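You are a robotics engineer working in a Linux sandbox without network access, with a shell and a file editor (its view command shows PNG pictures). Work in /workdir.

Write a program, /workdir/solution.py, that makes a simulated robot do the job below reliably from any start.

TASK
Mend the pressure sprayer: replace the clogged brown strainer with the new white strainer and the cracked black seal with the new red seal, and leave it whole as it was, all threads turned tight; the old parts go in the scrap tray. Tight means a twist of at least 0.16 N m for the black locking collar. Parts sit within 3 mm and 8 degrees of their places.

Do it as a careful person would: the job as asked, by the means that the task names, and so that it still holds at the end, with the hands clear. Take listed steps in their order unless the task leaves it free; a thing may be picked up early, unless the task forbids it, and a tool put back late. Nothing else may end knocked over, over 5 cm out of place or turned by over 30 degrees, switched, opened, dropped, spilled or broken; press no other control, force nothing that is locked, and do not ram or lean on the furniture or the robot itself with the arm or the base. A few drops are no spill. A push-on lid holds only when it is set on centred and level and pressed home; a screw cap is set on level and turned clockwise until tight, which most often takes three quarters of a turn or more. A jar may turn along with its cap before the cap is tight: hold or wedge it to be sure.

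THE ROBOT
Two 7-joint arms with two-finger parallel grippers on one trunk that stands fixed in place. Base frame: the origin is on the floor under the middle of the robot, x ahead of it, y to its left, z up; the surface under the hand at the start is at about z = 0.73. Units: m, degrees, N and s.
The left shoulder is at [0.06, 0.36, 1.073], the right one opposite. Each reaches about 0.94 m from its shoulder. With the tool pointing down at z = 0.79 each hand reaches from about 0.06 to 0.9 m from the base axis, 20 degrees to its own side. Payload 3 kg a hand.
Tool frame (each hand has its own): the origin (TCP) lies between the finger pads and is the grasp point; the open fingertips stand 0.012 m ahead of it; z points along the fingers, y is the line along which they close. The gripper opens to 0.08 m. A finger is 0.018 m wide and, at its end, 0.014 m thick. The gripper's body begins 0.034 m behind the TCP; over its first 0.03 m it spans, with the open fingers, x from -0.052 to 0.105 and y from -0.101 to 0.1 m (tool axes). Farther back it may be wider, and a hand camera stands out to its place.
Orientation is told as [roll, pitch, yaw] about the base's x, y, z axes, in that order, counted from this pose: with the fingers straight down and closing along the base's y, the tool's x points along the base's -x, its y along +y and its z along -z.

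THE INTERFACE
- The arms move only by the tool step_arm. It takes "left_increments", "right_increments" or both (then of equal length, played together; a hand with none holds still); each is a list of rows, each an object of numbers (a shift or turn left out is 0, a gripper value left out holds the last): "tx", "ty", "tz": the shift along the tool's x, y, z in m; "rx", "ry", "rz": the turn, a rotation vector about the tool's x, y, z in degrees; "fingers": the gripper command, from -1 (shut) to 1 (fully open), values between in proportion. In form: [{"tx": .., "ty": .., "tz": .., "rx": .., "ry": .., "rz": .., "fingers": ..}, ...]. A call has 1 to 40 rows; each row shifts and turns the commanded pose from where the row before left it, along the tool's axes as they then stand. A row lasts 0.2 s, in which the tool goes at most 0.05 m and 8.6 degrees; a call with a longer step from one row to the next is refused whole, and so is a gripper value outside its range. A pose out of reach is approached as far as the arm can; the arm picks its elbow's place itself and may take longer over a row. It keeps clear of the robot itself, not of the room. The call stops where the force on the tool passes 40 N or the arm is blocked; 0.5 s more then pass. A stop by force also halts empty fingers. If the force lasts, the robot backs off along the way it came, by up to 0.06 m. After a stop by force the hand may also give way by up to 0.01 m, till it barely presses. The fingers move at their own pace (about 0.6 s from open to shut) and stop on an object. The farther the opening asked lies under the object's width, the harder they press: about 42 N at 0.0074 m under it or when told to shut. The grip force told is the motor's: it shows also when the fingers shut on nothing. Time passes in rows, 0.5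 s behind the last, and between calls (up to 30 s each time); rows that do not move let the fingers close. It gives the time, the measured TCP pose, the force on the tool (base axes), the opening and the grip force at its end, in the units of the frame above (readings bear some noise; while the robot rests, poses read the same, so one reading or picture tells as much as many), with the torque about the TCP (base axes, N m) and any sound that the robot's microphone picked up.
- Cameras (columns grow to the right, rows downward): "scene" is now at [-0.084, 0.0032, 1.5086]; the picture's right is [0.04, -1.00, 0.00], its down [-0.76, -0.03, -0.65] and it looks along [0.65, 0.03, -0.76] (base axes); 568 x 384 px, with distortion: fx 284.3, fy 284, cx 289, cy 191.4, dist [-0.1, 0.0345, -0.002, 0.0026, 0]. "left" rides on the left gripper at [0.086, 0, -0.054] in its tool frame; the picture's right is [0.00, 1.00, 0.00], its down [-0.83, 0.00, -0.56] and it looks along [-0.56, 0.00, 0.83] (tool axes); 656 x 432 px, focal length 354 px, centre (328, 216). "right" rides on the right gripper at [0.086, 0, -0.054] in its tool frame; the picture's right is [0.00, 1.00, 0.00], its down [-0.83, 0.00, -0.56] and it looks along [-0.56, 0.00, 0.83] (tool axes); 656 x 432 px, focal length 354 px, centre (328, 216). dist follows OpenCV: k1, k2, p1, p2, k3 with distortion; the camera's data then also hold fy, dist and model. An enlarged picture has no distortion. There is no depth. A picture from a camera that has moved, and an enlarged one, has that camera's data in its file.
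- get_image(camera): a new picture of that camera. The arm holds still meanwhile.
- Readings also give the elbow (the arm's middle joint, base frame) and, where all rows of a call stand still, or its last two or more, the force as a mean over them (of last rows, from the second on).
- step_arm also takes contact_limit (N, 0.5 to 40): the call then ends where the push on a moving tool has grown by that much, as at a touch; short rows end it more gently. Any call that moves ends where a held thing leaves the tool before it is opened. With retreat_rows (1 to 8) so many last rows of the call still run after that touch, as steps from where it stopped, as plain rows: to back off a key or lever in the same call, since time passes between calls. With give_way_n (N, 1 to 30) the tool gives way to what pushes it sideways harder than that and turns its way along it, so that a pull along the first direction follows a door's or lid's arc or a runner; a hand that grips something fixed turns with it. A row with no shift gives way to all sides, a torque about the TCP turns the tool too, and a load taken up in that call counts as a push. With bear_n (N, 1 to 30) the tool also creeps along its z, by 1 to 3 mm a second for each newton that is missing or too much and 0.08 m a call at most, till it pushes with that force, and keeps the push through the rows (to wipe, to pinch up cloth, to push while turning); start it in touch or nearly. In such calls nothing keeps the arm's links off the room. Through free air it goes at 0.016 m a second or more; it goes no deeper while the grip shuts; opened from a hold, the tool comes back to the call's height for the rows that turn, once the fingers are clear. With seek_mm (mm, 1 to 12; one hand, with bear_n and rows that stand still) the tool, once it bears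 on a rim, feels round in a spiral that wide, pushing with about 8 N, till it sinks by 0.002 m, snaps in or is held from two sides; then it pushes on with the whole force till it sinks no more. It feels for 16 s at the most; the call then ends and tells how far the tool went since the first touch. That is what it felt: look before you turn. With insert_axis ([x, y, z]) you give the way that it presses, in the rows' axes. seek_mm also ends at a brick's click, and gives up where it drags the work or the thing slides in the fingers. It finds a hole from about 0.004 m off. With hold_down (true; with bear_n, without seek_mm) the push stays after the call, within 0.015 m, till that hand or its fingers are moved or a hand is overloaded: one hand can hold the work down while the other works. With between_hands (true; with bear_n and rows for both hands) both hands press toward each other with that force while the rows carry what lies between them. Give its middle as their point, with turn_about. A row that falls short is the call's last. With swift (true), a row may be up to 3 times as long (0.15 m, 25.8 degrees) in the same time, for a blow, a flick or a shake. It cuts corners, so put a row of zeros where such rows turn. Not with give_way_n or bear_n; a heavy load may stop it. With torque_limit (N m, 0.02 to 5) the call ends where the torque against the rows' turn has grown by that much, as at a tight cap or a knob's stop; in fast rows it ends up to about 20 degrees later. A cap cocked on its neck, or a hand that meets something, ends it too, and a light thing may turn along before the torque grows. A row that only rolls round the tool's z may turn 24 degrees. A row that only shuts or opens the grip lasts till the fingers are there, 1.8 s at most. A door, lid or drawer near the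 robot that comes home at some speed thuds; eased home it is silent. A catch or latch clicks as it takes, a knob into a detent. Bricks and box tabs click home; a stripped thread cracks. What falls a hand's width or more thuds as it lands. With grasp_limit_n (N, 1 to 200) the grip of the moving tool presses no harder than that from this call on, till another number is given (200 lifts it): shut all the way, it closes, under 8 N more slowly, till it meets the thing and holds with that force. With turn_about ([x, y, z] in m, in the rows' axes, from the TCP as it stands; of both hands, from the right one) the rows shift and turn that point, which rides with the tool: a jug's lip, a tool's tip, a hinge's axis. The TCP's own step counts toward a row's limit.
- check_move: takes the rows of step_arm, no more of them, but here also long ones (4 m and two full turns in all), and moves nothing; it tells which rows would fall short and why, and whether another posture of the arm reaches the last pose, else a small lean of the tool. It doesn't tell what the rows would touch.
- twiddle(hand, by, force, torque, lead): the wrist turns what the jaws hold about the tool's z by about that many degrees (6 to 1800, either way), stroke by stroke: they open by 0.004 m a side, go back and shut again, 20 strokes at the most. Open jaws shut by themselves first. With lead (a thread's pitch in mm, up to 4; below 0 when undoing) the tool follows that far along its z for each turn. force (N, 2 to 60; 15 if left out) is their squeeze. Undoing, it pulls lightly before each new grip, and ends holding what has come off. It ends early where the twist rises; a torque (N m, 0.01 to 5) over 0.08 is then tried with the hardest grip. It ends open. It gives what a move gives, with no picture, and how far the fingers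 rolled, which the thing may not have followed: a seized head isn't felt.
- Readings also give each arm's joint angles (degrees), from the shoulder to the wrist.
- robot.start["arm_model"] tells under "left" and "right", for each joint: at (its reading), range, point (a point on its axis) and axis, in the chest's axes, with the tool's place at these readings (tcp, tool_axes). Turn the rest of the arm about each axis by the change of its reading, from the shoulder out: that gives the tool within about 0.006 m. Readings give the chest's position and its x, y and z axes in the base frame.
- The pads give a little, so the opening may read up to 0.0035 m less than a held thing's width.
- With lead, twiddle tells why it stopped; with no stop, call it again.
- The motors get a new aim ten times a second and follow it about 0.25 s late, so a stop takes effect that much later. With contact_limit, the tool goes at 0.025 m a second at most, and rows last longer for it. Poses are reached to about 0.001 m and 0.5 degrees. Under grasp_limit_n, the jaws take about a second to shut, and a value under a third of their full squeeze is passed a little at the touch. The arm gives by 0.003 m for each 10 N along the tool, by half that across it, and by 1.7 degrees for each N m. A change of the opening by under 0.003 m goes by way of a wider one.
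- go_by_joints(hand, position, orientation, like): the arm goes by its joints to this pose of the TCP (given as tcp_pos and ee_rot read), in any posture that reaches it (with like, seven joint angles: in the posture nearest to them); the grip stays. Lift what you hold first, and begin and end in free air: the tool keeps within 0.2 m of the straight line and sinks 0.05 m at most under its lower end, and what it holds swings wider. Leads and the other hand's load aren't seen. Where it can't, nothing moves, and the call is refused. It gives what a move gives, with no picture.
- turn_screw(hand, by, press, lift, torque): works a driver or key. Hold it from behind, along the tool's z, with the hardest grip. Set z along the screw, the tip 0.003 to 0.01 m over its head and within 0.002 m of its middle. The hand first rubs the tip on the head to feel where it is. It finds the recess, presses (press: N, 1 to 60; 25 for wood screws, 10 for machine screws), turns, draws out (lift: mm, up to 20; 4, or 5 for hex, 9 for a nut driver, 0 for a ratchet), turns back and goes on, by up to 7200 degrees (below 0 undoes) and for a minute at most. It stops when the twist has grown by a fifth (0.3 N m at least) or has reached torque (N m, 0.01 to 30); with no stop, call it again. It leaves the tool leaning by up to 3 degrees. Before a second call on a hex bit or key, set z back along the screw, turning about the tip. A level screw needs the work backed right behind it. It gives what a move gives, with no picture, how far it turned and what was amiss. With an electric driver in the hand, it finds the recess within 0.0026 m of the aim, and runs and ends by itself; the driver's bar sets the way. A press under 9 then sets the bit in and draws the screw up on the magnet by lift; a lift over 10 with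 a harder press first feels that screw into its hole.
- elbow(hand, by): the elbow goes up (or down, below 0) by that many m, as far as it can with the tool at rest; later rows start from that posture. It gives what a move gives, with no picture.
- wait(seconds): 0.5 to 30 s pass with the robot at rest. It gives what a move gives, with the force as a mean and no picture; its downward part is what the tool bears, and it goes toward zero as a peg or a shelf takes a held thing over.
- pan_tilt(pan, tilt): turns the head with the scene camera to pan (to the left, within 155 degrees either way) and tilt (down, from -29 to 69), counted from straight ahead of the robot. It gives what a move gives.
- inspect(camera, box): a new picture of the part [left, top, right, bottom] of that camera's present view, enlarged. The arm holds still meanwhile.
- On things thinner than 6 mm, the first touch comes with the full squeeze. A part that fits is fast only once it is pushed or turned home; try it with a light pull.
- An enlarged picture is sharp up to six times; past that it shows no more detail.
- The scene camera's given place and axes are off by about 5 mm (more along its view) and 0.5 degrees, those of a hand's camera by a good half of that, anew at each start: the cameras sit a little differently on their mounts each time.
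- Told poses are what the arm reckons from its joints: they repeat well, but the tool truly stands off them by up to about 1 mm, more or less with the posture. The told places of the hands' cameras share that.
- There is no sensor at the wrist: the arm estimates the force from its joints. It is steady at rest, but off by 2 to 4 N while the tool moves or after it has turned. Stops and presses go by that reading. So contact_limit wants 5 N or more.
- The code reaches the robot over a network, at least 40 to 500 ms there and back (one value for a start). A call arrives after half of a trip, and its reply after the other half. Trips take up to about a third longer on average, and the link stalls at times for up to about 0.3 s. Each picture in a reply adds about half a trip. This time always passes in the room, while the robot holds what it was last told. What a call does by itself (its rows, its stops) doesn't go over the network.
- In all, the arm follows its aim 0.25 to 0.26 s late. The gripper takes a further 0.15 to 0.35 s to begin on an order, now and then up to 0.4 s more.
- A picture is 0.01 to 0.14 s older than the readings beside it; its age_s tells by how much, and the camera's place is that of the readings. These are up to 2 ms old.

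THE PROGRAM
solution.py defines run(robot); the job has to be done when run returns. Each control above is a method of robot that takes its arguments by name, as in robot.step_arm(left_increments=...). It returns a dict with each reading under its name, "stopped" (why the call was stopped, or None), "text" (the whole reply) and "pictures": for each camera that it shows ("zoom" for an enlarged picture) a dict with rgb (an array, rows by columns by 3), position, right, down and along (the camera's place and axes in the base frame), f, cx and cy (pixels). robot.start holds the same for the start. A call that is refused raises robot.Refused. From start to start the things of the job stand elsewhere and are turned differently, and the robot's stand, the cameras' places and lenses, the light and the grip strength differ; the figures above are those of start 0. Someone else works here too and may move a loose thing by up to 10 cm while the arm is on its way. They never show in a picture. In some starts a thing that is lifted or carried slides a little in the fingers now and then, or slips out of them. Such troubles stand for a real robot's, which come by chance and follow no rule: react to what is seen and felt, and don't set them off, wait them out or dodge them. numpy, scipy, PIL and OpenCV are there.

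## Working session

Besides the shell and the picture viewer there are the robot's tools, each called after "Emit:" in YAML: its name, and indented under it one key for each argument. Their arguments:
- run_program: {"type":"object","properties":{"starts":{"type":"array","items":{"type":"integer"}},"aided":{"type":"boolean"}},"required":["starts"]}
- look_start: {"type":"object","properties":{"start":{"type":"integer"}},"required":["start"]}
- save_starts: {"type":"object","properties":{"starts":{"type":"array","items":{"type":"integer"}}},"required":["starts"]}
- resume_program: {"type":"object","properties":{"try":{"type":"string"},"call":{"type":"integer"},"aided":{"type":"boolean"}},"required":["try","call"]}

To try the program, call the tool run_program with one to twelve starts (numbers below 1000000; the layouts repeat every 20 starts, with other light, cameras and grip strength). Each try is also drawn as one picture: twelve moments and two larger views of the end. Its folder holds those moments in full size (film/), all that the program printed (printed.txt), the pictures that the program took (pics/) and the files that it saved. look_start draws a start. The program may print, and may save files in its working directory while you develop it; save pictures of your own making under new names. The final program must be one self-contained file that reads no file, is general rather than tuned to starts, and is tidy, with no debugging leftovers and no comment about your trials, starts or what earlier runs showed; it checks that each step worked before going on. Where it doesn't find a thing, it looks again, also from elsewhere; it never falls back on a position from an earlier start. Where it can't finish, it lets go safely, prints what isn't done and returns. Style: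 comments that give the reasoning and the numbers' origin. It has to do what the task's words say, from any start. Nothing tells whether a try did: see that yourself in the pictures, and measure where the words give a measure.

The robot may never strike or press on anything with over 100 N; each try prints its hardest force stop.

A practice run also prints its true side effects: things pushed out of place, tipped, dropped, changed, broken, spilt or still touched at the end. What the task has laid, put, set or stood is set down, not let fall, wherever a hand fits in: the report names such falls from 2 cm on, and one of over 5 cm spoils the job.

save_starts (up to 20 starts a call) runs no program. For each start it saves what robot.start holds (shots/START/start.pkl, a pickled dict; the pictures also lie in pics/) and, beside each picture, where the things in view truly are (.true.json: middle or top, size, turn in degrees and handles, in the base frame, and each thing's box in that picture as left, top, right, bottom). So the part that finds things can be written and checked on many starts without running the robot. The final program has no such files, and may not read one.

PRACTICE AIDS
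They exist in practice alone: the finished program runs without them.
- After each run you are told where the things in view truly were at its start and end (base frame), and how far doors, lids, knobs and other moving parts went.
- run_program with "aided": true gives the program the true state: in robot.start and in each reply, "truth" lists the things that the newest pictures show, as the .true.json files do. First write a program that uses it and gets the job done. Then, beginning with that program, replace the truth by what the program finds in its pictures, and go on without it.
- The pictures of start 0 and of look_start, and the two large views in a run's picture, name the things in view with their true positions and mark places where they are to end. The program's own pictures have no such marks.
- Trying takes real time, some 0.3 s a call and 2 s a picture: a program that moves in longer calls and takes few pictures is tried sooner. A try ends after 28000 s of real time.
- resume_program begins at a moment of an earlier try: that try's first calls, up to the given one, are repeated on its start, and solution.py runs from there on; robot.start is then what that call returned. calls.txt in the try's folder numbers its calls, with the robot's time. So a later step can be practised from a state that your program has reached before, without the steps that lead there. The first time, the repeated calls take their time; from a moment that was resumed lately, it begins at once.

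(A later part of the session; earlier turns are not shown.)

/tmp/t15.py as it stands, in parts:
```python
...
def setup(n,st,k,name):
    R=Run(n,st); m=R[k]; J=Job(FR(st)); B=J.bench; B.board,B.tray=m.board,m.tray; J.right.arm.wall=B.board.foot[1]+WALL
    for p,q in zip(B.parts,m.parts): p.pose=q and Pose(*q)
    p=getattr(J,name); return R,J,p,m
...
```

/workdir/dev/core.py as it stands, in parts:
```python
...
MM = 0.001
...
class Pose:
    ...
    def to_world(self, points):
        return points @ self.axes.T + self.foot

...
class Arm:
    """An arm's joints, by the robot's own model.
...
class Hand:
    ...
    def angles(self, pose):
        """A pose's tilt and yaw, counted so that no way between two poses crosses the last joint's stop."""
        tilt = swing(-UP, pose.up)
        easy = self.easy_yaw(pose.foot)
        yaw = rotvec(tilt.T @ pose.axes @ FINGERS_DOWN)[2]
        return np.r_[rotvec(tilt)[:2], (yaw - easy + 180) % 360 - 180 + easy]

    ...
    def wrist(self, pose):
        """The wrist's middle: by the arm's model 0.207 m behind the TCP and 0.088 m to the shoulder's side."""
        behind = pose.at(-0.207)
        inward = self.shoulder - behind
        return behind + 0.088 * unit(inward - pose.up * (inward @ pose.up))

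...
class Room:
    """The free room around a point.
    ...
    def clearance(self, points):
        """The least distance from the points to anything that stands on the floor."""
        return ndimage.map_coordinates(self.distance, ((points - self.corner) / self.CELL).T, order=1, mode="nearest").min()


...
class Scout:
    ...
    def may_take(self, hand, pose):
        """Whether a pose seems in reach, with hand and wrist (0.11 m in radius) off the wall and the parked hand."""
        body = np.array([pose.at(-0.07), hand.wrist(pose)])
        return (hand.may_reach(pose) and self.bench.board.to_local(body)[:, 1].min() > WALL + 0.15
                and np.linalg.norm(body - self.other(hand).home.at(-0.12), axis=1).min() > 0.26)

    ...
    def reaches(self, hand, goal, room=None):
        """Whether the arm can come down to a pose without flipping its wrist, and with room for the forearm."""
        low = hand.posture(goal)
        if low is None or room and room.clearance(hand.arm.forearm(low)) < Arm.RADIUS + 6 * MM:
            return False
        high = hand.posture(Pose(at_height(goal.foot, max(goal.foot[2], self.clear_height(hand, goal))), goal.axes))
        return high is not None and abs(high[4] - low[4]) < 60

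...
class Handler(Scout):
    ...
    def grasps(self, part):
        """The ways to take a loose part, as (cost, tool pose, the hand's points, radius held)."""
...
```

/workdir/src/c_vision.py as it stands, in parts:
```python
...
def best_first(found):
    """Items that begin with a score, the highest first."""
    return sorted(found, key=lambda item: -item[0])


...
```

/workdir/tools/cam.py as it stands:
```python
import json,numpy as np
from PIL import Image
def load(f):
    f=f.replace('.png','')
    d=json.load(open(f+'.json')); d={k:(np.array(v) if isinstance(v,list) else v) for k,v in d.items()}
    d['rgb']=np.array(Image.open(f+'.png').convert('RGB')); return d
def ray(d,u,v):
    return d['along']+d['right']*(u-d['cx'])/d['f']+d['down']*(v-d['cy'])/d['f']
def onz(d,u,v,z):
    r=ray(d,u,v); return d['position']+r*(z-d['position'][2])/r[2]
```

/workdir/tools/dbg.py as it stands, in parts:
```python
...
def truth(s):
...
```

```bash
cd /workdir && sed -n 1,360p src/f_job.py
```

```text
# ---------------------------------------------------------------------------- finding things

TABLE = 0.73                    # about; the calibration finds the true height
TRIES = 8                       # at any one step


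class Scout:
    """Moves the hands about the work place and finds things with the cameras."""

    def __init__(self, robot, parts):
        self.head, self.left, self.right = Head(robot), Hand(robot, "left"), Hand(robot, "right")
        self.bench = Bench(Pose([0.5, 0, TABLE + BOARD_THICKNESS]), parts)
        self.setbacks = 0                   # in the present step

    def other(self, hand):
        return self.left if hand is self.right else self.right

    def nearer_hand(self, point):
        return min(self.left, self.right, key=lambda hand: apart(hand.shoulder, point))

    def may_take(self, hand, pose):
        """Whether a pose seems in reach, with hand and wrist (0.11 m in radius) off the wall and the parked hand."""
        body = np.array([pose.at(-0.07), hand.wrist(pose)])
        return (hand.may_reach(pose) and self.bench.board.to_local(body)[:, 1].min() > WALL + 0.15
                and np.linalg.norm(body - self.other(hand).home.at(-0.12), axis=1).min() > 0.26)

    def clear_height(self, hand, pose, straight=False):
        """How high a pose must be to clear all things; going straight over the board, a load has only the sprayer to clear."""
        bench, level = self.bench, Pose(np.zeros(3), pose.axes)
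        under = tallest = bench.board.foot[2] + TALLEST
        if straight and bench.on_board(pose.foot, -0.04):
            under = max([bench.neck.foot[2]] + [p.pose.foot[2] + p.shape.height for p in bench.stack()])
        fingers, body = (level.to_world(box_points(boxes, 1))[:, 2].min() for boxes in np.split(hand_boxes(WIDE_OPEN), [4]))
        load = hand.part.shape.lowest(level @ hand.grip) if hand.part else 0.0
        return max(under - min(load, fingers), tallest - body) + 0.02

    def reaches(self, hand, goal, room=None):
        """Whether the arm can come down to a pose without flipping its wrist, and with room for the forearm."""
        low = hand.posture(goal)
        if low is None or room and room.clearance(hand.arm.forearm(low)) < Arm.RADIUS + 6 * MM:
            return False
        high = hand.posture(Pose(at_height(goal.foot, max(goal.foot[2], self.clear_height(hand, goal))), goal.axes))
        return high is not None and abs(high[4] - low[4]) < 60

    def transit(self, hand, goal):
        """Up, across and down. A load that keeps its attitude is carried straight, low and slowly."""
        straight = hand.part is not None and angle(hand.aim.up, goal.up) < 30
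        height = max(self.clear_height(hand, pose, straight) for pose in (hand.aim, goal))
        risen, above = (Pose(at_height(pose.foot, max(pose.foot[2], height)), pose.axes) for pose in (hand.aim, goal))
        if straight:
            hand.go(risen, above, goal, pace=0.025)
        else:
            hand.go(risen)
            hand.fly(above)
            hand.go(goal)

    def park(self, hand):
        if np.linalg.norm(hand.aim.foot - hand.home.foot) > 0.02:
            self.transit(hand, hand.home)

    def travel(self, hand, goal):
        self.park(self.other(hand))
        self.transit(hand, goal)

    def look_down(self, hand, point, aside=np.zeros(3)):
        """Aim the hand's camera at a point from 0.45 m over the board, as near to `aside` of it as the arm gets."""
        place = at_height(point + aside, self.bench.board.foot[2] + 0.45)
        for short in np.arange(0, 1, 0.1):
            eye = place + short * at_height(hand.shoulder + [0.42, -0.2 * hand.side, 0] - place, 0)
            # The camera looks 34 degrees off the tool's axis, so the tool leans nearly as far the other way.
            attitudes = [swing(-UP, point - eye) @ tool_axes(yaw) @ spin(Y, 30) for yaw in range(0, 360, 15)]
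            poses = [Pose(eye - axes @ hand.mount.foot, axes) for axes in attitudes]
            poses = [pose for pose in poses if angle(pose.up, -UP) < 36 and self.may_take(hand, pose)]
            for pose in sorted(poses, key=hand.roll_to):
                if self.reaches(hand, pose):
                    self.travel(hand, pose)
                    return

    def survey(self, hand, centre, without=None):
        """The free room around a point. Each view leaves shadows and glare, so it takes three, or nine on a second try."""
        views, sides = [], [(0.09, 180), (0.09, 300), (0.09, 60)]
        for distance, side in sides + [(0.25, side) for side in range(90, 450, 60) if self.setbacks]:
            self.look_down(hand, centre, distance * spin(UP, side) @ X)
            views.append(hand.look(centre, WHOLE))
            hand.green = views[-1].green = self.bench.green_in(views[-1])
        return Room(self.bench, views, centre, without)

    def find_sprayer(self):
        """Find the sprayer by its yellow knob; the true one, unlike its pictures, has the board around it."""
        bench, rise = self.bench, NECK_HEIGHT + HEAD_SEAT
        for pan in (None, 30, -30):
            if pan:
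                self.head.turn(pan, 48)
            view = self.head.look(self.head.whole.on_plane(self.head.whole.centre, TABLE)[0], 1.0)
            _, _, sizes, middles = cv2.connectedComponentsWithStats(np.uint8(view.mask("yellow")))
            found = []
            for knob in view.on_plane(middles[1:][sizes[1:, 4] > 10], bench.board.foot[2] + rise + 0.068):
                guess = Pose(at_height(knob, bench.board.foot[2] + rise))
                score, head = best_match([view], HEAD, [guess], lattice((0.02, 0.02, 0), 2 * MM), 2 * MM)
                boards = [Pose(head.at(-rise), spin(UP, yaw)) for yaw in range(-45, 46)]
                framed, board = best_match([view], BOARD, boards, lattice((9 * MM, 9 * MM, 0), 3 * MM), 3 * MM)
                found.append((score + framed, head, board))
            for _, head, board in best_first(found)[:3]:
                close = self.head.look(head.to_world(HEAD.middle), 0.2)
                score, head = best_match([close], HEAD, [head], lattice((6 * MM, 6 * MM, 0), MM), MM)
                if score > 0.35:
                    board = Fit([view], BOARD, board, 5 * MM, (0, 0, 2), reach=4 * MM).pose
                    bench.board = Pose(head.at(-rise), board.axes)
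                    self.head.green = bench.green_in(view)
                    return
        raise Trouble("the sprayer was not found")

    def calibrate(self, hand):
        """Find how the hand's camera truly sits, and give the sprayer's head as this arm reckons it.

        Half a turn of the hand shows the error across the tool, a lean that along it, and a far
        view that of the camera's axes.
        """
        head = self.bench.neck.shifted(UP * HEAD_SEAT)
        yaw = hand.bearing(head.foot)
        sights = []
        for turn, lean, place in ((0, 0, (0.05, 0, -0.17)), (0, 0, (0, 0, -0.075)),
                                  (180, 0, (0, 0, -0.075)), (60, -38, (0, 0, -0.095))):
            middle = head.to_world(HEAD.middle)
            axes = tool_axes(yaw - hand.side * (turn - 20)) @ spin(Y, lean)
            self.travel(hand, Pose(middle + axes @ place, axes))
            view = hand.look(middle, 0.11 if sights else 0.16)
            reach = 0.014 if sights else 0.04
            shifts = lattice((reach, reach, 0.01), 2 * MM) @ view.camera.axes.T
            fit = Fit([view], HEAD, best_match([view], HEAD, [head], shifts, 1.2 * MM)[1], 0.01, 0)
            if fit.share < 0.4:
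                raise Mishap(f"the {hand.name} camera does not see the sprayer")
            if not sights:
                head = fit.pose
                hand.green = self.bench.green_in(hand.look(middle, WHOLE))
            sure = np.linalg.inv(np.linalg.inv(fit.weight) + np.eye(3) * (0.2 * MM) ** 2)     # with the arm's own noise
            sights.append((hand.pose, view.camera.to_local(fit.pose.to_world(HEAD.middle)), np.linalg.cholesky(sure).T))

        def mount(x):
            return hand.mount @ Pose(x[:3], Rotation.from_rotvec(x[3:6]).as_matrix())

        def misses(x):
            seen = [weight @ ((tool @ mount(x)).to_world(point) - x[6:]) for tool, point, weight in sights]
            return np.concatenate(seen + [x[:3] / (4 * MM), x[3:6] / np.radians(0.25)])      # the mount's stated errors

        x = least_squares(misses, np.r_[np.zeros(6), head.to_world(HEAD.middle)], x_scale=MM).x
        if np.abs(misses(x)).max() > 8:
            raise Mishap(f"the {hand.name} camera's views of the sprayer disagree")
        hand.mount = mount(x)
        return x[6:] - HEAD.middle

    def get_bearings(self):
        """Find the sprayer, and make both arms agree on where it is."""
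        self.park(self.left)
        self.park(self.right)
        self.find_sprayer()
        self.left.arm.wall = self.right.arm.wall = self.bench.board.foot[1] + WALL
        main = self.nearer_hand(self.bench.neck.foot)
        second = self.calibrate(self.other(main))
        self.bench.board.foot = second - UP * (NECK_HEIGHT + HEAD_SEAT)
        difference = self.calibrate(main) - second
        self.bench.board.foot += difference
        self.other(main).offset += difference
        self.other(main).aim = self.other(main).aim.shifted(difference)

    def find_tray(self):
        """Find the tray from above: where it was, or else over either half of the board."""
        bench, hand = self.bench, self.nearer_hand(self.bench.neck.foot)
        halves = [bench.board.to_world(np.array([x, y, 0])) for x in (-0.05, 0.05) for y in (-0.18, 0.18)]
        for place in ([bench.tray.foot] if bench.tray else []) + halves:
            self.look_down(hand, place)
            if bench.see_tray(hand.look(place, 0.3 if bench.tray else 0.45)):
                return
        raise Trouble("the scrap tray was not found")

    def guesses(self, part):
        """Where a part may be: where it was, where the scene camera has it, then where the hands see it."""
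        bench, doubtful = self.bench, []
        last, part.pose = part.pose, None
        if last:
            yield last
        for camera, x, y in ([(self.head, 0.05, y) for y in (-0.25, 0.25)]
                             + [(None, x, y) for x in (0.13, -0.1) for y in (-0.05, -0.35, 0.25)]):
            place = bench.board.to_world(np.array([x, y, 0]))
            if camera:
                self.park(self.left)
                self.park(self.right)
                view = camera.look(place, 0.46)
            else:
                hand = self.nearer_hand(place)
                self.look_down(hand, place)
                view = hand.look(place, WHOLE)
            view.green = bench.green_in(view)
            for attitudes in (part.attitudes[:1], part.attitudes[1:]):
                found = bench.spot(view, part, attitudes)
                yield from [pose for score, pose in found[:3] if score > 0.5]
                doubtful += found
        yield from [pose for score, pose in best_first(doubtful)[:25] if score > 0.25]

    def look_for(self, hand, part, guess):
        """A part's pose at or around a guess, or None. Two views have to agree on it.

        From above little hides it; from the side, past the tank rather than over it, its tilt shows.
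        """
        bench, middle = self.bench, guess.to_world(part.shape.middle)
        self.look_down(hand, middle)
        view = hand.look(middle, 0.24)
        seen = recognise([view], part, guess, (0.02, 0.02, 0), (10, 20), bench.solids(), either_end=True)
        if not seen:
            for _, guess in bench.spot(view, part, part.attitudes)[:3]:
                seen = seen or recognise([view], part, guess, (4 * MM, 4 * MM, 0), (10, 20), bench.solids(), either_end=True)
        if not seen:
            return None
        middle = seen.to_world(part.shape.middle)
        aside = 0.24 * unit(np.cross(UP, middle - bench.neck.foot))
        aside *= np.sign(aside @ (hand.shoulder - middle))
        for turn in (0, 180, 90, 270):
            self.look_down(hand, middle, spin(UP, turn) @ aside)
            pose = recognise([hand.look(middle, 0.15)], part, seen, (6 * MM, 6 * MM, 0.012), (10, 20), bench.solids(), either_end=True)
            if pose:
                return pose
        return None

    def find(self, part):
        """Find a loose part; gives the hand that saw it."""
        tried = []
        for guess in self.guesses(part):
            middle = guess.to_world(part.shape.middle)
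            if all(apart(middle, place) > 0.03 for place in tried):
                tried.append(middle)
                hand = self.nearer_hand(middle)
                part.pose = self.look_for(hand, part, guess)
                if part.pose:
                    return hand
        raise Mishap(f"the {part.name} was not found")


# ---------------------------------------------------------------------------- handling parts

class Handler(Scout):
    """Picks parts up, passes them from hand to hand and puts them down."""

    def choose(self, hand, room, options, suits=lambda option: True):
        """The best of options (cost, tool pose, points in the tool's axes, ...) that the arm reaches.

        Clearance counts up to 15 mm, less the cost; 2 mm is the least that the survey can vouch for.
        After setbacks chance has a say, so that what went wrong is not just done again.
        """
        ranked, chance = [], np.random.default_rng(self.setbacks)
        for option in options:
            cost, pose, points = option[:3]
            clearance = min(room.clearance(pose.to_world(points)), room.clearance(hand.wrist(pose)[None]) - Arm.RADIUS)
            if clearance > 2 * MM and self.may_take(hand, pose):
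                cost += MM * (0.01 * hand.twist(pose) + max(self.setbacks - 1, 0) * chance.random())
                ranked.append((min(clearance, 15 * MM) - cost, option))
        ranked = (option for _, option in best_first(ranked) if suits(option))
        return next((o for o in itertools.islice(ranked, 300) if self.reaches(hand, o[1], room)), None)

    def grasps(self, part):
        """The ways to take a loose part, as (cost, tool pose, the hand's points, radius held)."""
        up = part.pose.up
        frame = Pose(part.pose.foot, swing(UP, up) @ spin(UP, np.degrees(np.arctan2(up[1], up[0]))))     # y is level
        for turn in range(0, 360, 15):
            grips = [(0.25 * MM * abs(lean) + 0.8 * abs(off), top_grip(part.deep, lean, turn).shifted(spin(UP, turn) @ X * off), part.rim)
                     for lean in range(-25, 26, 5) for off in (-4 * MM, 0, 4 * MM)]
            grips += [(10 * MM, grip_at(height, lean, turn), radius)
                      for height, radius in part.holds for lean in range(30, 331, 10)]
            for cost, grip, radius in grips:
                pose, width = frame @ grip, opening(radius)
                tilt = angle(pose.up, -UP)
                if tilt < 58:
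                    points = pose.to_world(np.vstack([hand_points(width), hand_points(2 * radius)]))
                    rise = max(0.0, (self.bench.floor(points) - points[:, 2]).max() + 2 * MM)
                    pose = pose.shifted(UP * rise)
                    if rise < 8.5 * MM and box_distance(hand_boxes(width), pose.to_local(frame.to_world(part.skin))) > 3 * MM:
                        yield cost + rise + 0.1 * MM * tilt, pose, hand_points(width), radius

    def meetings(self, giver, part, grip, radius):
        """Poses (giver's, taker's) in which the other hand can take a part by its top, the easiest first."""
        taker, giving = self.other(giver), grip.inverse()
        points = giving.to_world(np.vstack([hand_points(2 * radius), hand_points(opening(radius))]))
        boxes = np.vstack([hand_boxes(2 * part.rim)[:4], hand_boxes(opening(part.rim))])
        takes = [top_grip(part.deep, 0, turn) for turn in range(0, 360, 15)]
        takes = [(min(box_distance(boxes, take.to_local(points)), 0.01), take) for take in takes]

        def strain(hand, pose):         # 1 is about the limit; easiest is to point half down, half at the other hand
            return max(angle(pose.up, [0.2, -hand.side, -1]) / 55, hand.twist(pose) / 140)

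        # Between the shoulders and over the board, high enough for a hand on its side to clear all things.
        place = np.array([max(self.bench.neck.foot[0] - 0.08, 0.45), 0, self.bench.board.foot[2] + TALLEST + 0.1])
        found = []
        for tilt, aside, roll in itertools.product(range(0, 91, 15), (-25, 0, 25), range(0, 360, 15)):
            axes = spin(UP, aside) @ spin(X, -taker.side * tilt) @ spin(UP, roll)
            pose = Pose(place - axes @ part.shape.middle, axes)
            effort = strain(giver, pose @ giving)
            for gap, take in takes if effort < 1 else ():
                if gap > 3 * MM and strain(taker, pose @ take) < 1:
                    found.append((effort ** 2 + strain(taker, pose @ take) ** 2 - 50 * gap, pose @ giving, pose @ take))
        return [pair for _, *pair in sorted(found, key=lambda item: item[0])]

    def plan_grasp(self, part, room, to_fit):
        """The hand, its pose and the radius held. A part to be fitted is taken by its top, or to suit a handover."""
        nearer, grasps = self.nearer_hand(part.pose.foot), list(self.grasps(part))
        for choosy, hand in itertools.product((to_fit, False), (nearer, self.other(nearer))):
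            def suits(option):
                grip = option[1].inverse() @ part.pose
                return not choosy or from_top(grip) or self.meetings(hand, part, grip, option[3])
            choice = self.choose(hand, room, grasps, suits)
            if choice:
                return hand, choice[1], choice[3]
        raise Mishap(f"no hand can get at the {part.name}")

    def pick_up(self, part, to_fit):
        """Find a loose part and take it; gives the hand that holds it."""
        hand = self.find(part)
        room, others = self.survey(hand, part.pose.to_world(part.shape.middle), part), self.bench.solids(part)
        for _ in range(3):
            hand, pose, radius = self.plan_grasp(part, room, to_fit)
            hand.open(opening(radius))
            self.travel(hand, pose.shifted(UP * 0.045))
            # A last look from close by: it is more exact, and the part may have been moved meanwhile.
            planned = part.pose
            close = hand.look(planned.to_world(part.shape.middle), part.shape.height + 0.07)
            seen = recognise([close], part, planned, [8 * MM] * 3, (8, 16), others, either_end=True)
            if not seen:
                raise Mishap(f"the {part.name} is no longer where it was")
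            part.pose = seen
            held_at = UP * planned.to_local(pose.foot)[2]
            correction = part.pose.to_world(held_at) - planned.to_world(held_at)
            if np.linalg.norm(correction) < 5 * MM and angle(part.pose.up, planned.up) < 4:
                break
        pose = pose.turned(swing(planned.up, part.pose.up), pose.foot).shifted(np.maximum(correction, [-1, -1, -MM]))
        hand.go(pose.shifted(UP * 0.04))
        if hand.feel(-UP * 0.04, slow=0) > 4 * MM or not hand.shut(radius):
            hand.open(opening(radius))
            raise Mishap(f"the fingers did not close on the {part.name}")
        hand.hold(part, part.pose)
        return hand

    def hand_over(self, giver):
        """Let the other hand take the held part by its top; gives that hand, or None if they cannot meet."""
        taker, part = self.other(giver), giver.part
        for give, take in self.meetings(giver, part, giver.grip, giver.held_width / 2)[:60:3]:
            ready = take.shifted(-take.up * 0.1)
            if self.reaches(giver, give) and self.reaches(taker, ready) and self.reaches(taker, take):
                break
        else:
            return None
        self.travel(giver, give)
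        taker.open(opening(part.rim))
        taker.fly(ready)
        taker.go(take.shifted(-take.up * 0.04))
        planned = give @ giver.grip
        view = taker.look(planned.to_world(part.shape.middle), part.shape.height + 0.06)
        giver.rest()
        view.blinds += [(giver.pose, low, high) for low, high in hand_boxes(giver.width)]
        seen = recognise([view], part, planned, [0.01] * 3, (8, 16)) or planned
        take = Pose(seen.foot, swing(planned.up, seen.up) @ planned.axes) @ planned.inverse() @ take
        taker.go(take.shifted(-take.up * 0.03))
        taken = taker.feel(take.up * 0.03, slow=0) < 4 * MM and taker.shut(part.rim)
```

```bash
cd /workdir && sed -n 361,700p src/f_job.py
```

```text
        if taken:
            giver.release()
            taker.hold(part, seen)
        else:
            taker.open(opening(part.rim))
        free = giver if taken else taker
        free.go(free.aim.shifted(-free.aim.up * 0.09))
        free.fly(free.home)
        return taker if taken else None

    def look_at_grip(self, hand):
        """A view of the held part and of what is just under it."""
        shape, held = hand.part.shape, hand.aim @ hand.grip
        view = hand.look(held.at(0.6 * shape.height - 0.015), 0.095 + 0.3 * shape.height)
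        hand.check_grip(view)
        return view

    def put_down(self, hand, room, spots):
        """Set the held part down on the freest of the spots, as it lay or stood."""
        part = hand.part
        points = np.vstack([hand_points(round(hand.width + 14 * MM, 3)), hand.grip.to_world(part.skin)])
        poses = [hand.resting(spin(UP, turn) @ hand.aim.axes, np.zeros(3)) for turn in range(0, 360, 15)]
        choice = self.choose(hand, room, [(cost, pose.shifted(spot), points, spot) for cost, spot in spots for pose in poses])
        if not choice:
            raise Trouble(f"there is no room to put the {part.name} down")
        _, pose, _, spot = choice
        self.travel(hand, pose.shifted(UP * 0.035))         # over the tray's rim, should that have been moved
        self.look_at_grip(hand)
        hand.go(hand.resting(hand.aim.axes, spot + UP * 0.03))
        if hand.feel(-UP * 0.032, limit=7) > 8 * MM:
            hand.go(hand.aim.shifted(UP * 0.02))
            raise Mishap(f"something is in the way of the {part.name}")
        hand.release()
        hand.go(hand.aim.shifted(UP * 0.04), pace=0.015)

    def set_aside(self, hand, room=None):
        """Put the held part on a free place on the hand's own side of the board."""
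        middle = self.side_of_board(hand)
        spots = middle + lattice((0.09, 0.07, 0), 0.02)
        spots = spots[self.bench.on_board(spots, 0.045) & ~self.bench.in_tray(spots)]
        self.put_down(hand, room or self.survey(hand, middle), [(0.02 * apart(s, middle), s) for s in spots])

    def side_of_board(self, hand):
        return self.bench.board.to_world(np.array([-0.03, 0.2 * hand.side, 0]))

    def lower_into(self, hand, mouth, pose, others, seat, hover):
        """Lower the held part along the axis of a thing (shape `mouth` at `pose`) until its foot is at height `seat`.

        Both are measured in one picture, so what error the camera still has drops out.
        """
        part, axes = hand.part, tool_axes(hand.bearing(pose.foot))
        self.travel(hand, hand.resting(axes, pose.at(mouth.height + hover)))
        for gap in (hover, 6 * MM):
            hand.go(hand.resting(axes, pose.at(mouth.height + gap)))
            view = self.look_at_grip(hand)
            hiding = others + [(part.shape, hand.pose @ hand.grip)]
            reach = 6 * MM if gap == hover else 0
            _, guess = best_match([view], mouth, [pose], lattice((reach, reach, 0), MM), 0.7 * MM, hiding)
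            fit = Fit([view], mouth, guess, (MM, MM, 0.3 * MM), 0, hiding)
            if fit.share > 0.35:
                pose = fit.pose
            elif gap == hover:
                raise Mishap(f"the place for the {part.name} is not in sight")
        hand.go(hand.resting(axes, pose.at(mouth.height + 3 * MM)))
        depth = pose.foot[2] + mouth.height + 3 * MM - seat
        # Fingertips that reach under the part's rim land first, a few mm early; it then sinks home by itself.
        if hand.feel(-UP * (depth + MM), slow=8 * MM) > 10 * MM:
            hand.go(hand.resting(axes, pose.at(mouth.height + hover)), pace=0.015)
            raise Mishap(f"the {part.name} did not go in")
        hand.release()


def from_top(grip):
    """Whether a part is held so nearly along its axis that the hand can fit it."""
    return angle(grip.up, -UP) < 26


# ---------------------------------------------------------------------------- the job

class Job(Handler):
    """The repair, step by step. Each step looks at how things stand first, so it can be tried again."""

    STROKE = 270                # degrees: what the last joint gives with a margin
    TIGHT = 0.45                # N m: the 0.16 asked for, and twice the reading's noise of 0.15

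    def __init__(self, robot):
        self.old_strainer, self.new_strainer = strainer("old strainer", "brown"), strainer("new strainer", "white")
        self.old_seal, self.new_seal = seal("old seal", "black"), seal("new seal", "red")
        self.pump, self.collar = pump(), collar()
        super().__init__(robot, [self.old_strainer, self.new_strainer, self.old_seal, self.new_seal, self.pump, self.collar])

    def steps(self):
        return [("find the sprayer", self.find_whole_sprayer),
                ("take off the collar", self.take_off_collar),
                ("take out the pump", self.take_out_pump),
                ("scrap the old seal", lambda: self.scrap(self.old_seal)),
                ("scrap the old strainer", lambda: self.scrap(self.old_strainer)),
                ("fit the new strainer", lambda: self.install(self.new_strainer)),
                ("fit the new seal", lambda: self.install(self.new_seal)),
                ("put back the pump", lambda: self.install(self.pump)),
                ("put back the collar", lambda: self.install(self.collar, THREAD)),
                ("tighten the collar", self.tighten)]

    @property
    def main(self):
        """The hand that works at the sprayer."""
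        return self.nearer_hand(self.bench.neck.foot)

    def holder(self, part):
        return next((hand for hand in (self.left, self.right) if hand.part is part), None)

    def find_whole_sprayer(self):
        self.get_bearings()
        for part in (self.old_strainer, self.old_seal, self.pump, self.collar):
            part.pose = self.bench.seat(part)

    def see_on_tank(self, hand, part, rise=0.0):
        """Look whether a part sits on the tank, well or badly; the hand stays over it."""
        bench = self.bench
        guess = bench.seat(part).shifted(UP * rise)
        top = guess.at(part.shape.height)
        pose = Pose(top + UP * 0.045, tool_axes(hand.bearing(top)))
        if apart(hand.aim.foot, top) < 0.01:
            hand.go(pose, pace=0.02)
        else:
            self.travel(hand, pose)
        view = hand.look(top - UP * 0.015, 0.11)
        seen = recognise([view], part, guess.shifted(UP * 2 * MM), (4 * MM, 4 * MM, 8 * MM), (8,), bench.solids(part))
        if seen or part in bench.stack():
            part.pose = seen
        return seen is not None

    def top_of_tank(self):
        """The uppermost thing on the tank, as (shape, upright pose, what may hide it)."""
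        bench, stack = self.bench, self.bench.stack()
        if not stack:
            return NECK, bench.neck, []
        shape = stack[-1].shape
        return shape, Pose(stack[-1].pose.at(shape.height) - UP * shape.height), bench.solids(stack[-1])

    def lift_off(self, hand, part):
        """Take the part that the hand has just seen on the tank straight up and off it."""
        top = part.pose.at(part.shape.height)
        pose = Pose(top - UP * (part.shape.height - part.shallow - FINGERTIP), hand.aim.axes)
        hand.open(opening(part.rim))
        hand.go(pose.shifted(UP * 0.03))
        if hand.feel(-UP * 0.03, slow=0) > 3 * MM or not hand.shut(part.rim):
            hand.open(opening(part.rim))
            raise Mishap(f"the fingers did not close on the {part.name}")
        hand.hold(part, part.pose)
        shape, under, others = self.top_of_tank()
        hand.go(pose.shifted(UP * (under.foot[2] + shape.height + 0.025 - (pose @ hand.grip).foot[2])), pace=0.012)
        view = self.look_at_grip(hand)
        if Fit([view], shape, under, MM, 1, others + [(part.shape, hand.pose @ hand.grip)]).share < 0.25:
            hand.feel(pose.foot - hand.aim.foot)
            hand.release()
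            raise Mishap(f"what was under the {part.name} came along with it")

    def collar_rise(self, hand):
        """How far the collar stands over its tight place, seen from between the open fingers."""
        part = self.collar
        view = hand.look(part.pose.at(0.025), 0.11)
        guess, others = Pose(part.pose.foot), self.bench.solids(part)
        _, guess = best_match([view], COLLAR, [guess], lattice((2 * MM, 2 * MM, 5 * MM), MM), 0.7 * MM, others)
        fit = Fit([view], COLLAR, guess, (MM, MM, 2 * MM), 1, others)
        if fit.share < 0.4:
            raise Mishap("the collar is not in sight")
        part.pose = fit.pose
        return part.pose.foot[2] - self.bench.seat(part).foot[2]

    def wind_back(self, hand, way):
        """Open the fingers around the collar and roll back for a stroke; `way` is 1 to undo, -1 to tighten.

        The pump's knob is under the palm, so the hand stays 2 mm higher than where they would touch.
        """
        lowest = at_height(self.collar.pose.at(COLLAR.height), self.bench.seat(self.pump).foot[2] + PUMP.height - PALM + 2 * MM)
        hand.open(opening(self.collar.rim))
        above = lowest + UP * 4 * MM
        upright, back = tool_axes(hand.angles(hand.aim)[2]), tool_axes(hand.easy_yaw(above) - way * self.STROKE / 2)
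        hand.go(Pose(at_height(above, hand.aim.foot[2]), upright), Pose(above, upright), Pose(above, back), pace=0.015, roll=23)
        return Pose(lowest, hand.aim.axes)

    def turn_collar(self, hand, start, degrees, travel, **options):
        """Grip the collar and turn it, following the thread by `travel`; False if the turn was stopped."""
        hand.go(start, pace=2 * MM)
        if not hand.shut(self.collar.rim, squeeze=35):
            raise Mishap("the fingers did not close on the collar")
        return hand.move(start.turned(spin(UP, degrees), start.foot).shifted(UP * travel), **options)

    def unscrew(self, hand):
        """Undo the collar; ends holding it, lifted clear of its thread."""
        for _ in range(8):
            start = self.wind_back(hand, 1)
            needed = (THREAD - self.collar_rise(hand)) / PITCH * 360
            degrees = np.clip(needed + 130, 60, self.STROKE)        # 130 to spare: the height is good to a third of a turn
            # A collar that has only just caught its thread does not turn backward, and is not forced to.
            self.turn_collar(hand, start, degrees, PITCH * degrees / 360, roll=14, torque_limit=1.5 if needed > 200 else self.TIGHT)
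            risen = self.collar.pose.shifted(hand.aim.foot - start.foot)
            self.collar.pose = risen
            if degrees > needed + 60:
                # The tank is so light that it would come along unfelt, so watch the pump during a short lift.
                hand.go(hand.aim.shifted(UP * 7 * MM), pace=3 * MM)
                view = hand.look(self.pump.pose.at(0.1), 0.09)
                rises = np.arange(-1, 9)[:, None] * UP * MM
                scores = match([view], PUMP, self.pump.pose, rises, 0.7 * MM, [(COLLAR, risen.shifted(UP * 7 * MM))])
                if rises[scores.argmax(), 2] < 3.5 * MM:
                    hand.hold(self.collar, risen.shifted(UP * 7 * MM))
                    return
                hand.feel(-UP * 7 * MM)
        raise Trouble("the collar does not come off")

    def take_off_collar(self):
        hand, room = self.main, None
        if not hand.part:
            if not self.see_on_tank(hand, self.collar, THREAD / 2):
                return          # it has slipped and lies somewhere; it is looked for when it is needed
            room = self.survey(hand, self.side_of_board(hand))
            self.travel(hand, Pose(self.collar.pose.at(0.09), tool_axes(hand.bearing(self.collar.pose.foot))))
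            self.unscrew(hand)
            hand.go(hand.aim.shifted(UP * 0.07), pace=0.012)        # straight up off the pump
        self.set_aside(hand, room)

    def take_out_pump(self):
        hand = self.main
        if not hand.part:
            if not self.see_on_tank(hand, self.pump):
                return
            self.lift_off(hand, self.pump)
        self.lower_into(hand, STAND, self.bench.stand, [], self.bench.stand.foot[2], 0.025)

    def scrap(self, part):
        """Set an old part down in the tray, and see that it lies there."""
        bench, hand = self.bench, self.holder(part)
        self.find_tray()
        room = self.survey(hand or self.main, bench.tray.foot)
        if not hand and self.see_on_tank(self.main, part):
            hand = self.main
            self.lift_off(hand, part)
        hand = hand or self.pick_up(part, to_fit=False)
        # The seal goes a little toward one end, which leaves the other to the strainer.
        places = lattice((0.051, 0.021, 0), 0.01) + UP * TRAY_BOXES[0, 1, 2]
        wanted = X * (-0.02 if part is self.old_seal else 0.04)
        self.put_down(hand, room, [(0.05 * apart(place, wanted), bench.tray.to_world(place)) for place in places])
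        self.find_tray()
        middle = part.pose.to_world(part.shape.middle)
        seen = recognise([self.main.look(middle, 0.16)], part, part.pose, (6 * MM, 6 * MM, 0), (8,), bench.solids(part))
        if not seen:
            self.find(part)
        if not bench.in_tray(part.pose.to_world(part.skin)).all():
            raise Mishap(f"the {part.name} is not in the tray")

    def install(self, part, rise=0.0):
        """Put a part on the tank, `rise` over its final place, and see that it sits right."""
        hand = self.holder(part)
        if not hand and (part.pose is None and part.handled or part in self.bench.stack()):
            if self.see_on_tank(self.main, part, rise):
                if self.sits(part, rise):
                    return
                hand = self.main
                self.lift_off(hand, part)
        part.handled = True
        hand = hand or self.pick_up(part, to_fit=True)
        if not from_top(hand.grip):
            taker = self.hand_over(hand)
            if not taker:
                self.set_aside(hand)
                raise Mishap(f"the {part.name} could not be taken by its top")
            hand = taker
        # The collar hides more of what is under it, so it is measured from higher up.
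        hover = 0.045 if part is self.collar else 0.025
        self.lower_into(hand, *self.top_of_tank(), self.bench.seat(part).foot[2] + rise, hover)
        if not (self.see_on_tank(hand, part, rise) and self.sits(part, rise)):
            raise Mishap(f"the {part.name} does not sit right")

    def sits(self, part, rise):
        """Whether a part was seen within about half of the 3 mm and 8 degrees allowed."""
        miss = part.pose.at(part.shape.height) - self.bench.seat(part).at(part.shape.height + rise)
        return np.hypot(*miss[:2]) < 3 * MM and miss[2] < 1.8 * MM and angle(part.pose.up, UP) < 4

    def tighten(self):
        """Screw the collar down until it stops the turn at its tight height twice running."""
        hand, stops = self.main, 0
        self.see_on_tank(hand, self.collar, THREAD / 2)
        for _ in range(10):
            lowest = self.wind_back(hand, -1)
            rise = self.collar_rise(hand)
            if stops >= 2 and rise < 1.2 * MM:
                return
            travel = np.clip(rise, 0, PITCH * self.STROKE / 360)
            self.turn_collar(hand, lowest.shifted(UP * travel), -self.STROKE, -travel,
                             roll=12 if rise > 4 * MM else 5, torque_limit=self.TIGHT)
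            stops = stops + 1 if "torque" in hand.stopped else 0
            self.collar.pose = self.collar.pose.shifted(-UP * travel)
        raise Trouble("the collar does not get tight")

    def attempt(self, step):
        """Do a step, again after each mishap."""
        for self.setbacks in range(TRIES):
            try:
                return step()
            except Mishap as mishap:
                print(f"Setback: {mishap}.")
        raise Trouble(f"{TRIES} tries went wrong")

    def clear_hands(self):
        """Put down what is still held, and take both hands away from the work."""
        for hand in (self.left, self.right):
            with contextlib.suppress(Mishap, Trouble):
                if hand.part:
                    self.set_aside(hand)
            with contextlib.suppress(Mishap):
                if hand.part:
                    hand.feel(UP * (self.bench.board.foot[2] - hand.aim.foot[2]))
                    hand.release()
            if hand.width < WIDE_OPEN - 0.01:
                hand.open(hand.width + 14 * MM)
            with contextlib.suppress(Mishap):
                self.park(hand)


def run(robot):
    job = Job(robot)
    steps = job.steps()
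    try:
        while steps:
            job.attempt(steps[0][1])
            steps.pop(0)
        print("The sprayer is mended and the old parts are in the scrap tray.")
    except (Trouble, robot.Refused) as trouble:
        print(f"Stopped: {trouble}. Not done: {', '.join(name for name, _ in steps)}.")
    job.clear_hands()
```

```bash
cd /workdir && cat /tmp/t15.py tools/dbg.py tools/ed.py tools/lg.sh
```

```text
from dbg import *
def setup(n,st,k,name):
    R=Run(n,st); m=R[k]; J=Job(FR(st)); B=J.bench; B.board,B.tray=m.board,m.tray; J.right.arm.wall=B.board.foot[1]+WALL
    for p,q in zip(B.parts,m.parts): p.pose=q and Pose(*q)
    p=getattr(J,name); return R,J,p,m
if __name__=='__main__':
  ims=[]
  for st,k,kk in ((11,52,78),(11,77,78),(15,51,52),(15,55,52)):
    R,J,p,m=setup(16,st,k,'new_seal'); p.pose=R[kk].pose; room=Room(J.bench,m.views,p.pose.foot,p); t0=time.time()
    try: h,pose,rad=J.plan_grasp(p,room,True); P=pose.to_world(hand_points(opening(rad))); q=h.posture(pose); print(h.name,h.angles(pose),room.clearance(P)/MM,room.clearance(h.arm.forearm(q))/MM,q,time.time()-t0); P=np.vstack([P,h.arm.forearm(q)])
    except Mishap as e: print(e); P=None
    ims.append(roomimg(room.tops,room.corner,P,3)[40:-40,40:-40])
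  sheet(ims,4)
import sys; sys.path.insert(0,'/workdir/dev'); sys.path.insert(0,'/workdir/tools')
from core import *
import pickle,json,glob,time
from cam import load
np.set_printoptions(precision=2,suppress=True,linewidth=170)
def draw(view,items,tag='',gamma=0.6,size=None,up=1):
    im=(255*(view.rgb/255)**gamma).astype('uint8').copy()
    if up!=1: im=cv2.resize(im,None,fx=up,fy=up,interpolation=cv2.INTER_CUBIC)
    for k,it in enumerate(items):
        for p in view.outline(*it)[1]:
            cv2.circle(im,tuple(np.int32(((p+.5)*up-.5)*16)),16,[(0,255,0),(255,0,255),(0,255,255),(255,255,0)][k%4],-1,cv2.LINE_AA,4)
    if size: im=cv2.resize(im,size,interpolation=cv2.INTER_AREA)
    cv2.putText(im,tag,(4,14),0,0.45,(255,255,0))
    return im
def sheet(ims,cols,out='/tmp/a.png'):
    h=max(i.shape[0] for i in ims); w=max(i.shape[1] for i in ims)
    M=np.zeros(((len(ims)+cols-1)//cols*h,cols*w,3),'uint8')
    for k,i in enumerate(ims): M[k//cols*h:k//cols*h+i.shape[0],k%cols*w:k%cols*w+i.shape[1]]=i
    cv2.imwrite(out,M[...,::-1])
def ringres(shape,obs,reach=1*MM):
    """per outline corner / side: dr,dz (mm) that the pictures ask for. obs=[(view,pose,others)]"""
    acc={}
    for view,pose,others in obs:
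        P,px,n=view.outline(shape,pose,others)
        if not len(P): continue
        m,c=view.nearest_edges(px,n,reach*view.scale(P[0]))
        L=pose.to_local(P); r=np.hypot(L[:,0],L[:,1]); out=unit(L*[1,1,0])@pose.axes.T
        J=np.einsum('ni,nij->nj',n,view.slopes(P))/view.scale(P[0]); m=m/view.scale(P[0])/MM
        for i in range(len(P)):
            d=np.hypot(*(shape.outline-[r[i],L[i,2]]).T); k=d.argmin()
            key=('ring',int(k),*np.round(shape.outline[k]/MM,1).tolist()) if d[k]<1e-6 else ('side',0,float(round(r[i]/MM,1)),0)
            acc.setdefault(key,[]).append((J[i]@out[i],J[i]@pose.up,m[i],c[i]))
    for key in sorted(acc):
        a=np.array(acc[key]); x=np.zeros(2)
        for it in range(8):
            e=a[:,2]-a[:,:2]@x; w=a[:,3]/(1+(e/0.25)**2)**2
            x=np.linalg.solve(a[:,:2].T@(a[:,:2]*w[:,None])+np.eye(2)*.3,a[:,:2].T@(w*a[:,2]))
        print(key,'n',len(a),'dr,dz',x,'found %.2f'%np.mean((a[:,3]>.4)&(abs(e)<.3)))
def truth(s):
    T={}
    for f in glob.glob(f'/workdir/shots/{s%20}/pics/*.true.json'):
        d=json.load(open(f))
        for v in d.values():
            if isinstance(v,list):
                for t in v:
                    if isinstance(t,dict): T[t['name']]=t
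    return T
import core
class Run:
    def __init__(s,n,st):
        s.d='/workdir/runs/%03d_start%d'%(n,st); s.R=pickle.load(open(s.d+'/rec.pkl','rb'))
        s.pics=sorted((f[:-4] for f in glob.glob(s.d+'/pics/*.png') if '/000_' not in f),key=lambda f:int(f.split('/')[-1].split('_')[0]))
    def view(s,v): return View(load(s.pics[v['seq']]),Pose(*v['cam']),[(Pose(*a),b,c) for a,b,c in v['blinds']],v['green'])
    def __getitem__(s,k):
        r=dict(s.R[k]); r['views']=[s.view(v) for v in r.get('views',[])]
        if 'shape' in r: r['shape']=getattr(core,r['shape']); r['others']=[(getattr(core,a),Pose(*p)) for a,p in r['others']]
        for k in ('pose','guess','first','board','tray'):
            if r.get(k) is not None: r[k]=Pose(*r[k])
        return type('R',(),r)
    def show(s,ks,cols=3,size=(420,277)):
        sheet([draw(v,[(r.shape,r.pose,r.others)] if hasattr(r,'shape') else [],'r%d'%k,size=size) for k in ks for r in [s[k]] for v in (r.views if r.who=='room' else r.views[-1:])],cols)
def roomimg(tops,corner,pts=None,up=4):
    im=cv2.applyColorMap(np.uint8(np.clip(np.float32(tops),0,.26)/.26*255),cv2.COLORMAP_TURBO)[...,::-1]; im=np.ascontiguousarray(cv2.resize(im,None,fx=up,fy=up,interpolation=0))
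    if pts is not None:
        for p in ((pts-corner)[:,:2]/.005+.5)*up: cv2.circle(im,(int(p[1]),int(p[0])),0,(255,255,255),-1)
    return np.ascontiguousarray(im[::-1,::-1])
class FR:
    Refused=Exception
    def __init__(s,n): s.start=pickle.load(open(f'/workdir/shots/{n%20}/start.pkl','rb'))
def sub(f,a,b,n=1):
    p='/workdir/'+f; s=open(p).read(); assert s.count(a)>=1 and (n==0 or s.count(a)==n),(f,s.count(a),a[:70]); open(p,'w').write(s.replace(a,b))
def cut(f,a,b,new):
    p='/workdir/'+f; s=open(p).read(); i=s.index(a); j=s.index(b,i+1) if b else len(s); open(p,'w').write(s[:i]+new+s[j:])
A,B,C,D,E,F=['src/%s.py'%n for n in 'a_head b_shapes c_vision d_hands e_bench f_job'.split()]
#!/bin/bash
# lg.sh RUN : condensed problems per start
for d in $(ls -d /workdir/runs/$1_* | sort -V); do echo "== ${d##*/} $(tail -1 $d/log.txt | cut -c1-90)"; grep -E '!!!|   > ' $d/log.txt | grep -v -E 'TOUCH|torque grew' | cut -c1-${3:-150} | head -${2:-6}; done
```

```bash
cd /workdir && ./py /tmp/t15.py
```

```text
no hand can get at the new seal
left [  -2.67   14.37 -170.36] 2.0605164579227404 62.011965057590636 [  24.71   30.74    0.    127.98   14.98   34.26 -159.01] 0.5722577571868896
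left [-2.93  4.95 32.66] 6.252263995797875 61.455787952523714 [25.55 65.69 -0.   61.04  5.73 56.59 54.92] 0.5758280754089355
left [-1.75  5.5  17.65] 16.73181833906327 64.91418276052647 [25.7  66.62  0.   59.06  4.65 58.59 40.79] 0.5879721641540527
```

View /tmp/a.png

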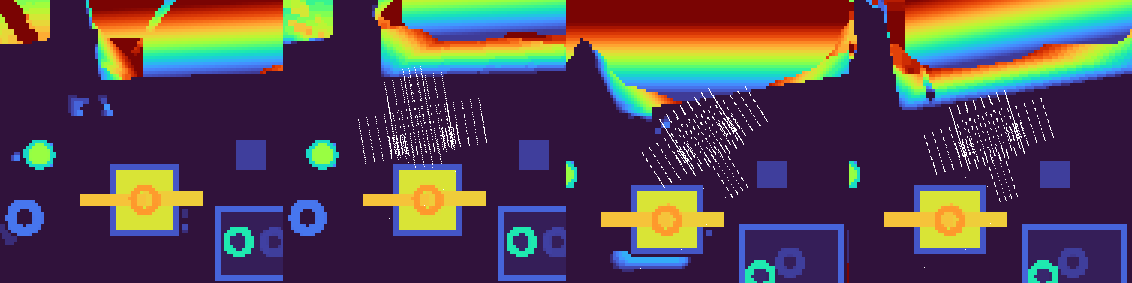

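```bash
cd /workdir && cat > /tmp/t16.py <<'EOF'
import sys; sys.path.insert(0,'/tmp')
from t15 import *
for st,k,kk in ((11,52,78),(11,77,78)):
    R,J,p,m=setup(16,st,k,'new_seal'); p.pose=R[kk].pose; room=Room(J.bench,m.views,p.pose.foot,p)
    N=J.bench.board.foot
    print('seal',(p.pose.foot-N)/MM)
    G=list(J.grasps(p)); out=[]
    for c,pose,pts,rad in G:
        P=pose.to_world(pts); d=ndimage.map_coordinates(room.distance,((P-room.corner)/room.CELL).T,order=1,mode='nearest')
        out.append((d.min(),c,pose,pts[d.argmin()],P[d.argmin()]))
    for d,c,pose,a,b in best_first(out)[:10]:
        print('%.1f cost %.1f'%(d/MM,c/MM),J.left.angles(pose),'pt',a/MM,'world',(b-N)/MM,[ (J.may_take(h,pose),J.reaches(h,pose,room), '%.0f'%((room.clearance(h.wrist(pose)[None])-Arm.RADIUS)/MM)) for h in (J.left,J.right)])
T=truth(11)
for n,t in T.items():
    if 'leaf' in n or 'tank' in n or 'sprayer' in n: print(n,{k:v for k,v in t.items() if k not in ('box',)})
EOF
./py /tmp/t16.py; ls runs/016_start11/film | head -30
```

```text
seal [97.11  5.72 -0.2 ]
0.2 cost 3.7 [   3.32    8.96 -200.33] pt [-52.  22. -52.] world [49.86 -0.23 75.32] [(np.True_, False, '6'), (np.True_, False, '27')]
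-1.9 cost 8.7 [   8.52   11.82 -215.32] pt [  32. -102.  -85.] world [202.51  55.81  90.52] [(np.True_, False, '15'), (np.True_, False, '32')]
-2.0 cost 5.0 [   1.58    4.27 -200.33] pt [ -48.   48. -110.] world [ 47.65 -27.14 128.18] [(np.True_, False, '-3'), (np.True_, False, '19')]
-2.2 cost 10.6 [  11.41   15.9  -215.31] pt [-9.5 46.  12. ] world [ 57.39 -22.53   8.36] [(np.True_, np.True_, '24'), (np.True_, np.True_, '36')]
-2.4 cost 5.6 [   8.52   11.82 -215.32] pt [-11.  57.  -6.] world [ 57.2  -35.92  24.56] [(np.True_, False, '13'), (np.True_, False, '30')]
-2.5 cost 6.9 [   5.63    7.74 -215.32] pt [-32.    72.86 -60.  ] world [ 40.88 -43.92  79.84] [(np.True_, False, '4'), (np.True_, False, '24')]
-2.5 cost 7.3 [   6.8    18.34 -200.33] pt [ 23.   -72.86 -34.  ] world [154.27  62.24  40.83] [(np.True_, np.True_, '32'), (np.True_, np.True_, '43')]
-2.5 cost 10.5 [   6.8    18.34 -200.33] pt [  34.29  -48.   -260.  ] world [222.79  10.34 250.01] [(np.True_, np.True_, '29'), (np.True_, np.True_, '41')]
-2.5 cost 8.7 [   5.06   13.65 -200.33] pt [  48.    -48.   -232.73] world [209.07  15.42 229.2 ] [(np.True_, False, '16'), (np.True_, np.True_, '33')]
-2.5 cost 6.9 [   3.32    8.96 -200.33] pt [-52.  22. -52.] world [46.11  1.16 75.32] [(np.True_, False, '5'), (np.True_, False, '25')]
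seal [97.11  5.72 -0.2 ]
3.0 cost 3.8 [   0.78    9.54 -185.34] pt [106. -15. -52.] world [211.6   10.19  49.12] [(np.True_, False, '9'), (np.True_, False, '28')]
2.2 cost 3.9 [  -1.83    9.44 -170.35] pt [-52. -22. -52.] world [51.81 20.61 75.47] [(np.True_, False, '11'), (np.True_, False, '26')]
2.1 cost 5.1 [   0.31    4.56 -185.34] pt [-52.  22. -52.] world [ 51.73 -12.    70.83] [(np.True_, False, '-1'), (np.True_, False, '19')]
2.1 cost 10.5 [  11.41   15.9  -215.31] pt [-11.  57.  -6.] world [ 61.31 -38.83  25.81] [(np.True_, np.True_, '28'), (np.True_, np.True_, '41')]
2.1 cost 8.9 [  -2.67   14.37 -170.36] pt [106.  15. -64.] world [213.35  10.5   51.43] [(np.True_, np.True_, '22'), (np.True_, np.True_, '35')]
2.0 cost 6.8 [   3.32    8.96 -200.33] pt [106. -15. -52.] world [212.57 -21.07  49.09] [(np.True_, False, '8'), (np.True_, False, '29')]
2.0 cost 8.8 [   1.24   14.52 -185.35] pt [106. -15. -64.] world [213.37  10.03  51.34] [(np.True_, np.True_, '20'), (np.True_, np.True_, '36')]
1.8 cost 8.7 [   5.06   13.65 -200.33] pt [-52.  22. -52.] world [51.39 -0.8  79.4 ] [(np.True_, False, '16'), (np.True_, np.True_, '33')]
1.4 cost 9.0 [  -6.41   13.22 -155.37] pt [-52. -22. -52.] world [51.01  9.23 79.63] [(np.True_, np.True_, '23'), (np.True_, False, '31')]
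1.2 cost 7.1 [  -4.32    8.67 -155.36] pt [106.  15. -40.] world [208.39  40.54  37.36] [(np.True_, False, '14'), (np.True_, False, '23')]
00_0s.png
01_47s.png
02_83s.png
03_143s.png
04_201s.png
05_316s.png
06_435s.png
07_633s.png
08_745s.png
09_920s.png
10_1076s.png
11_1294s.png
```

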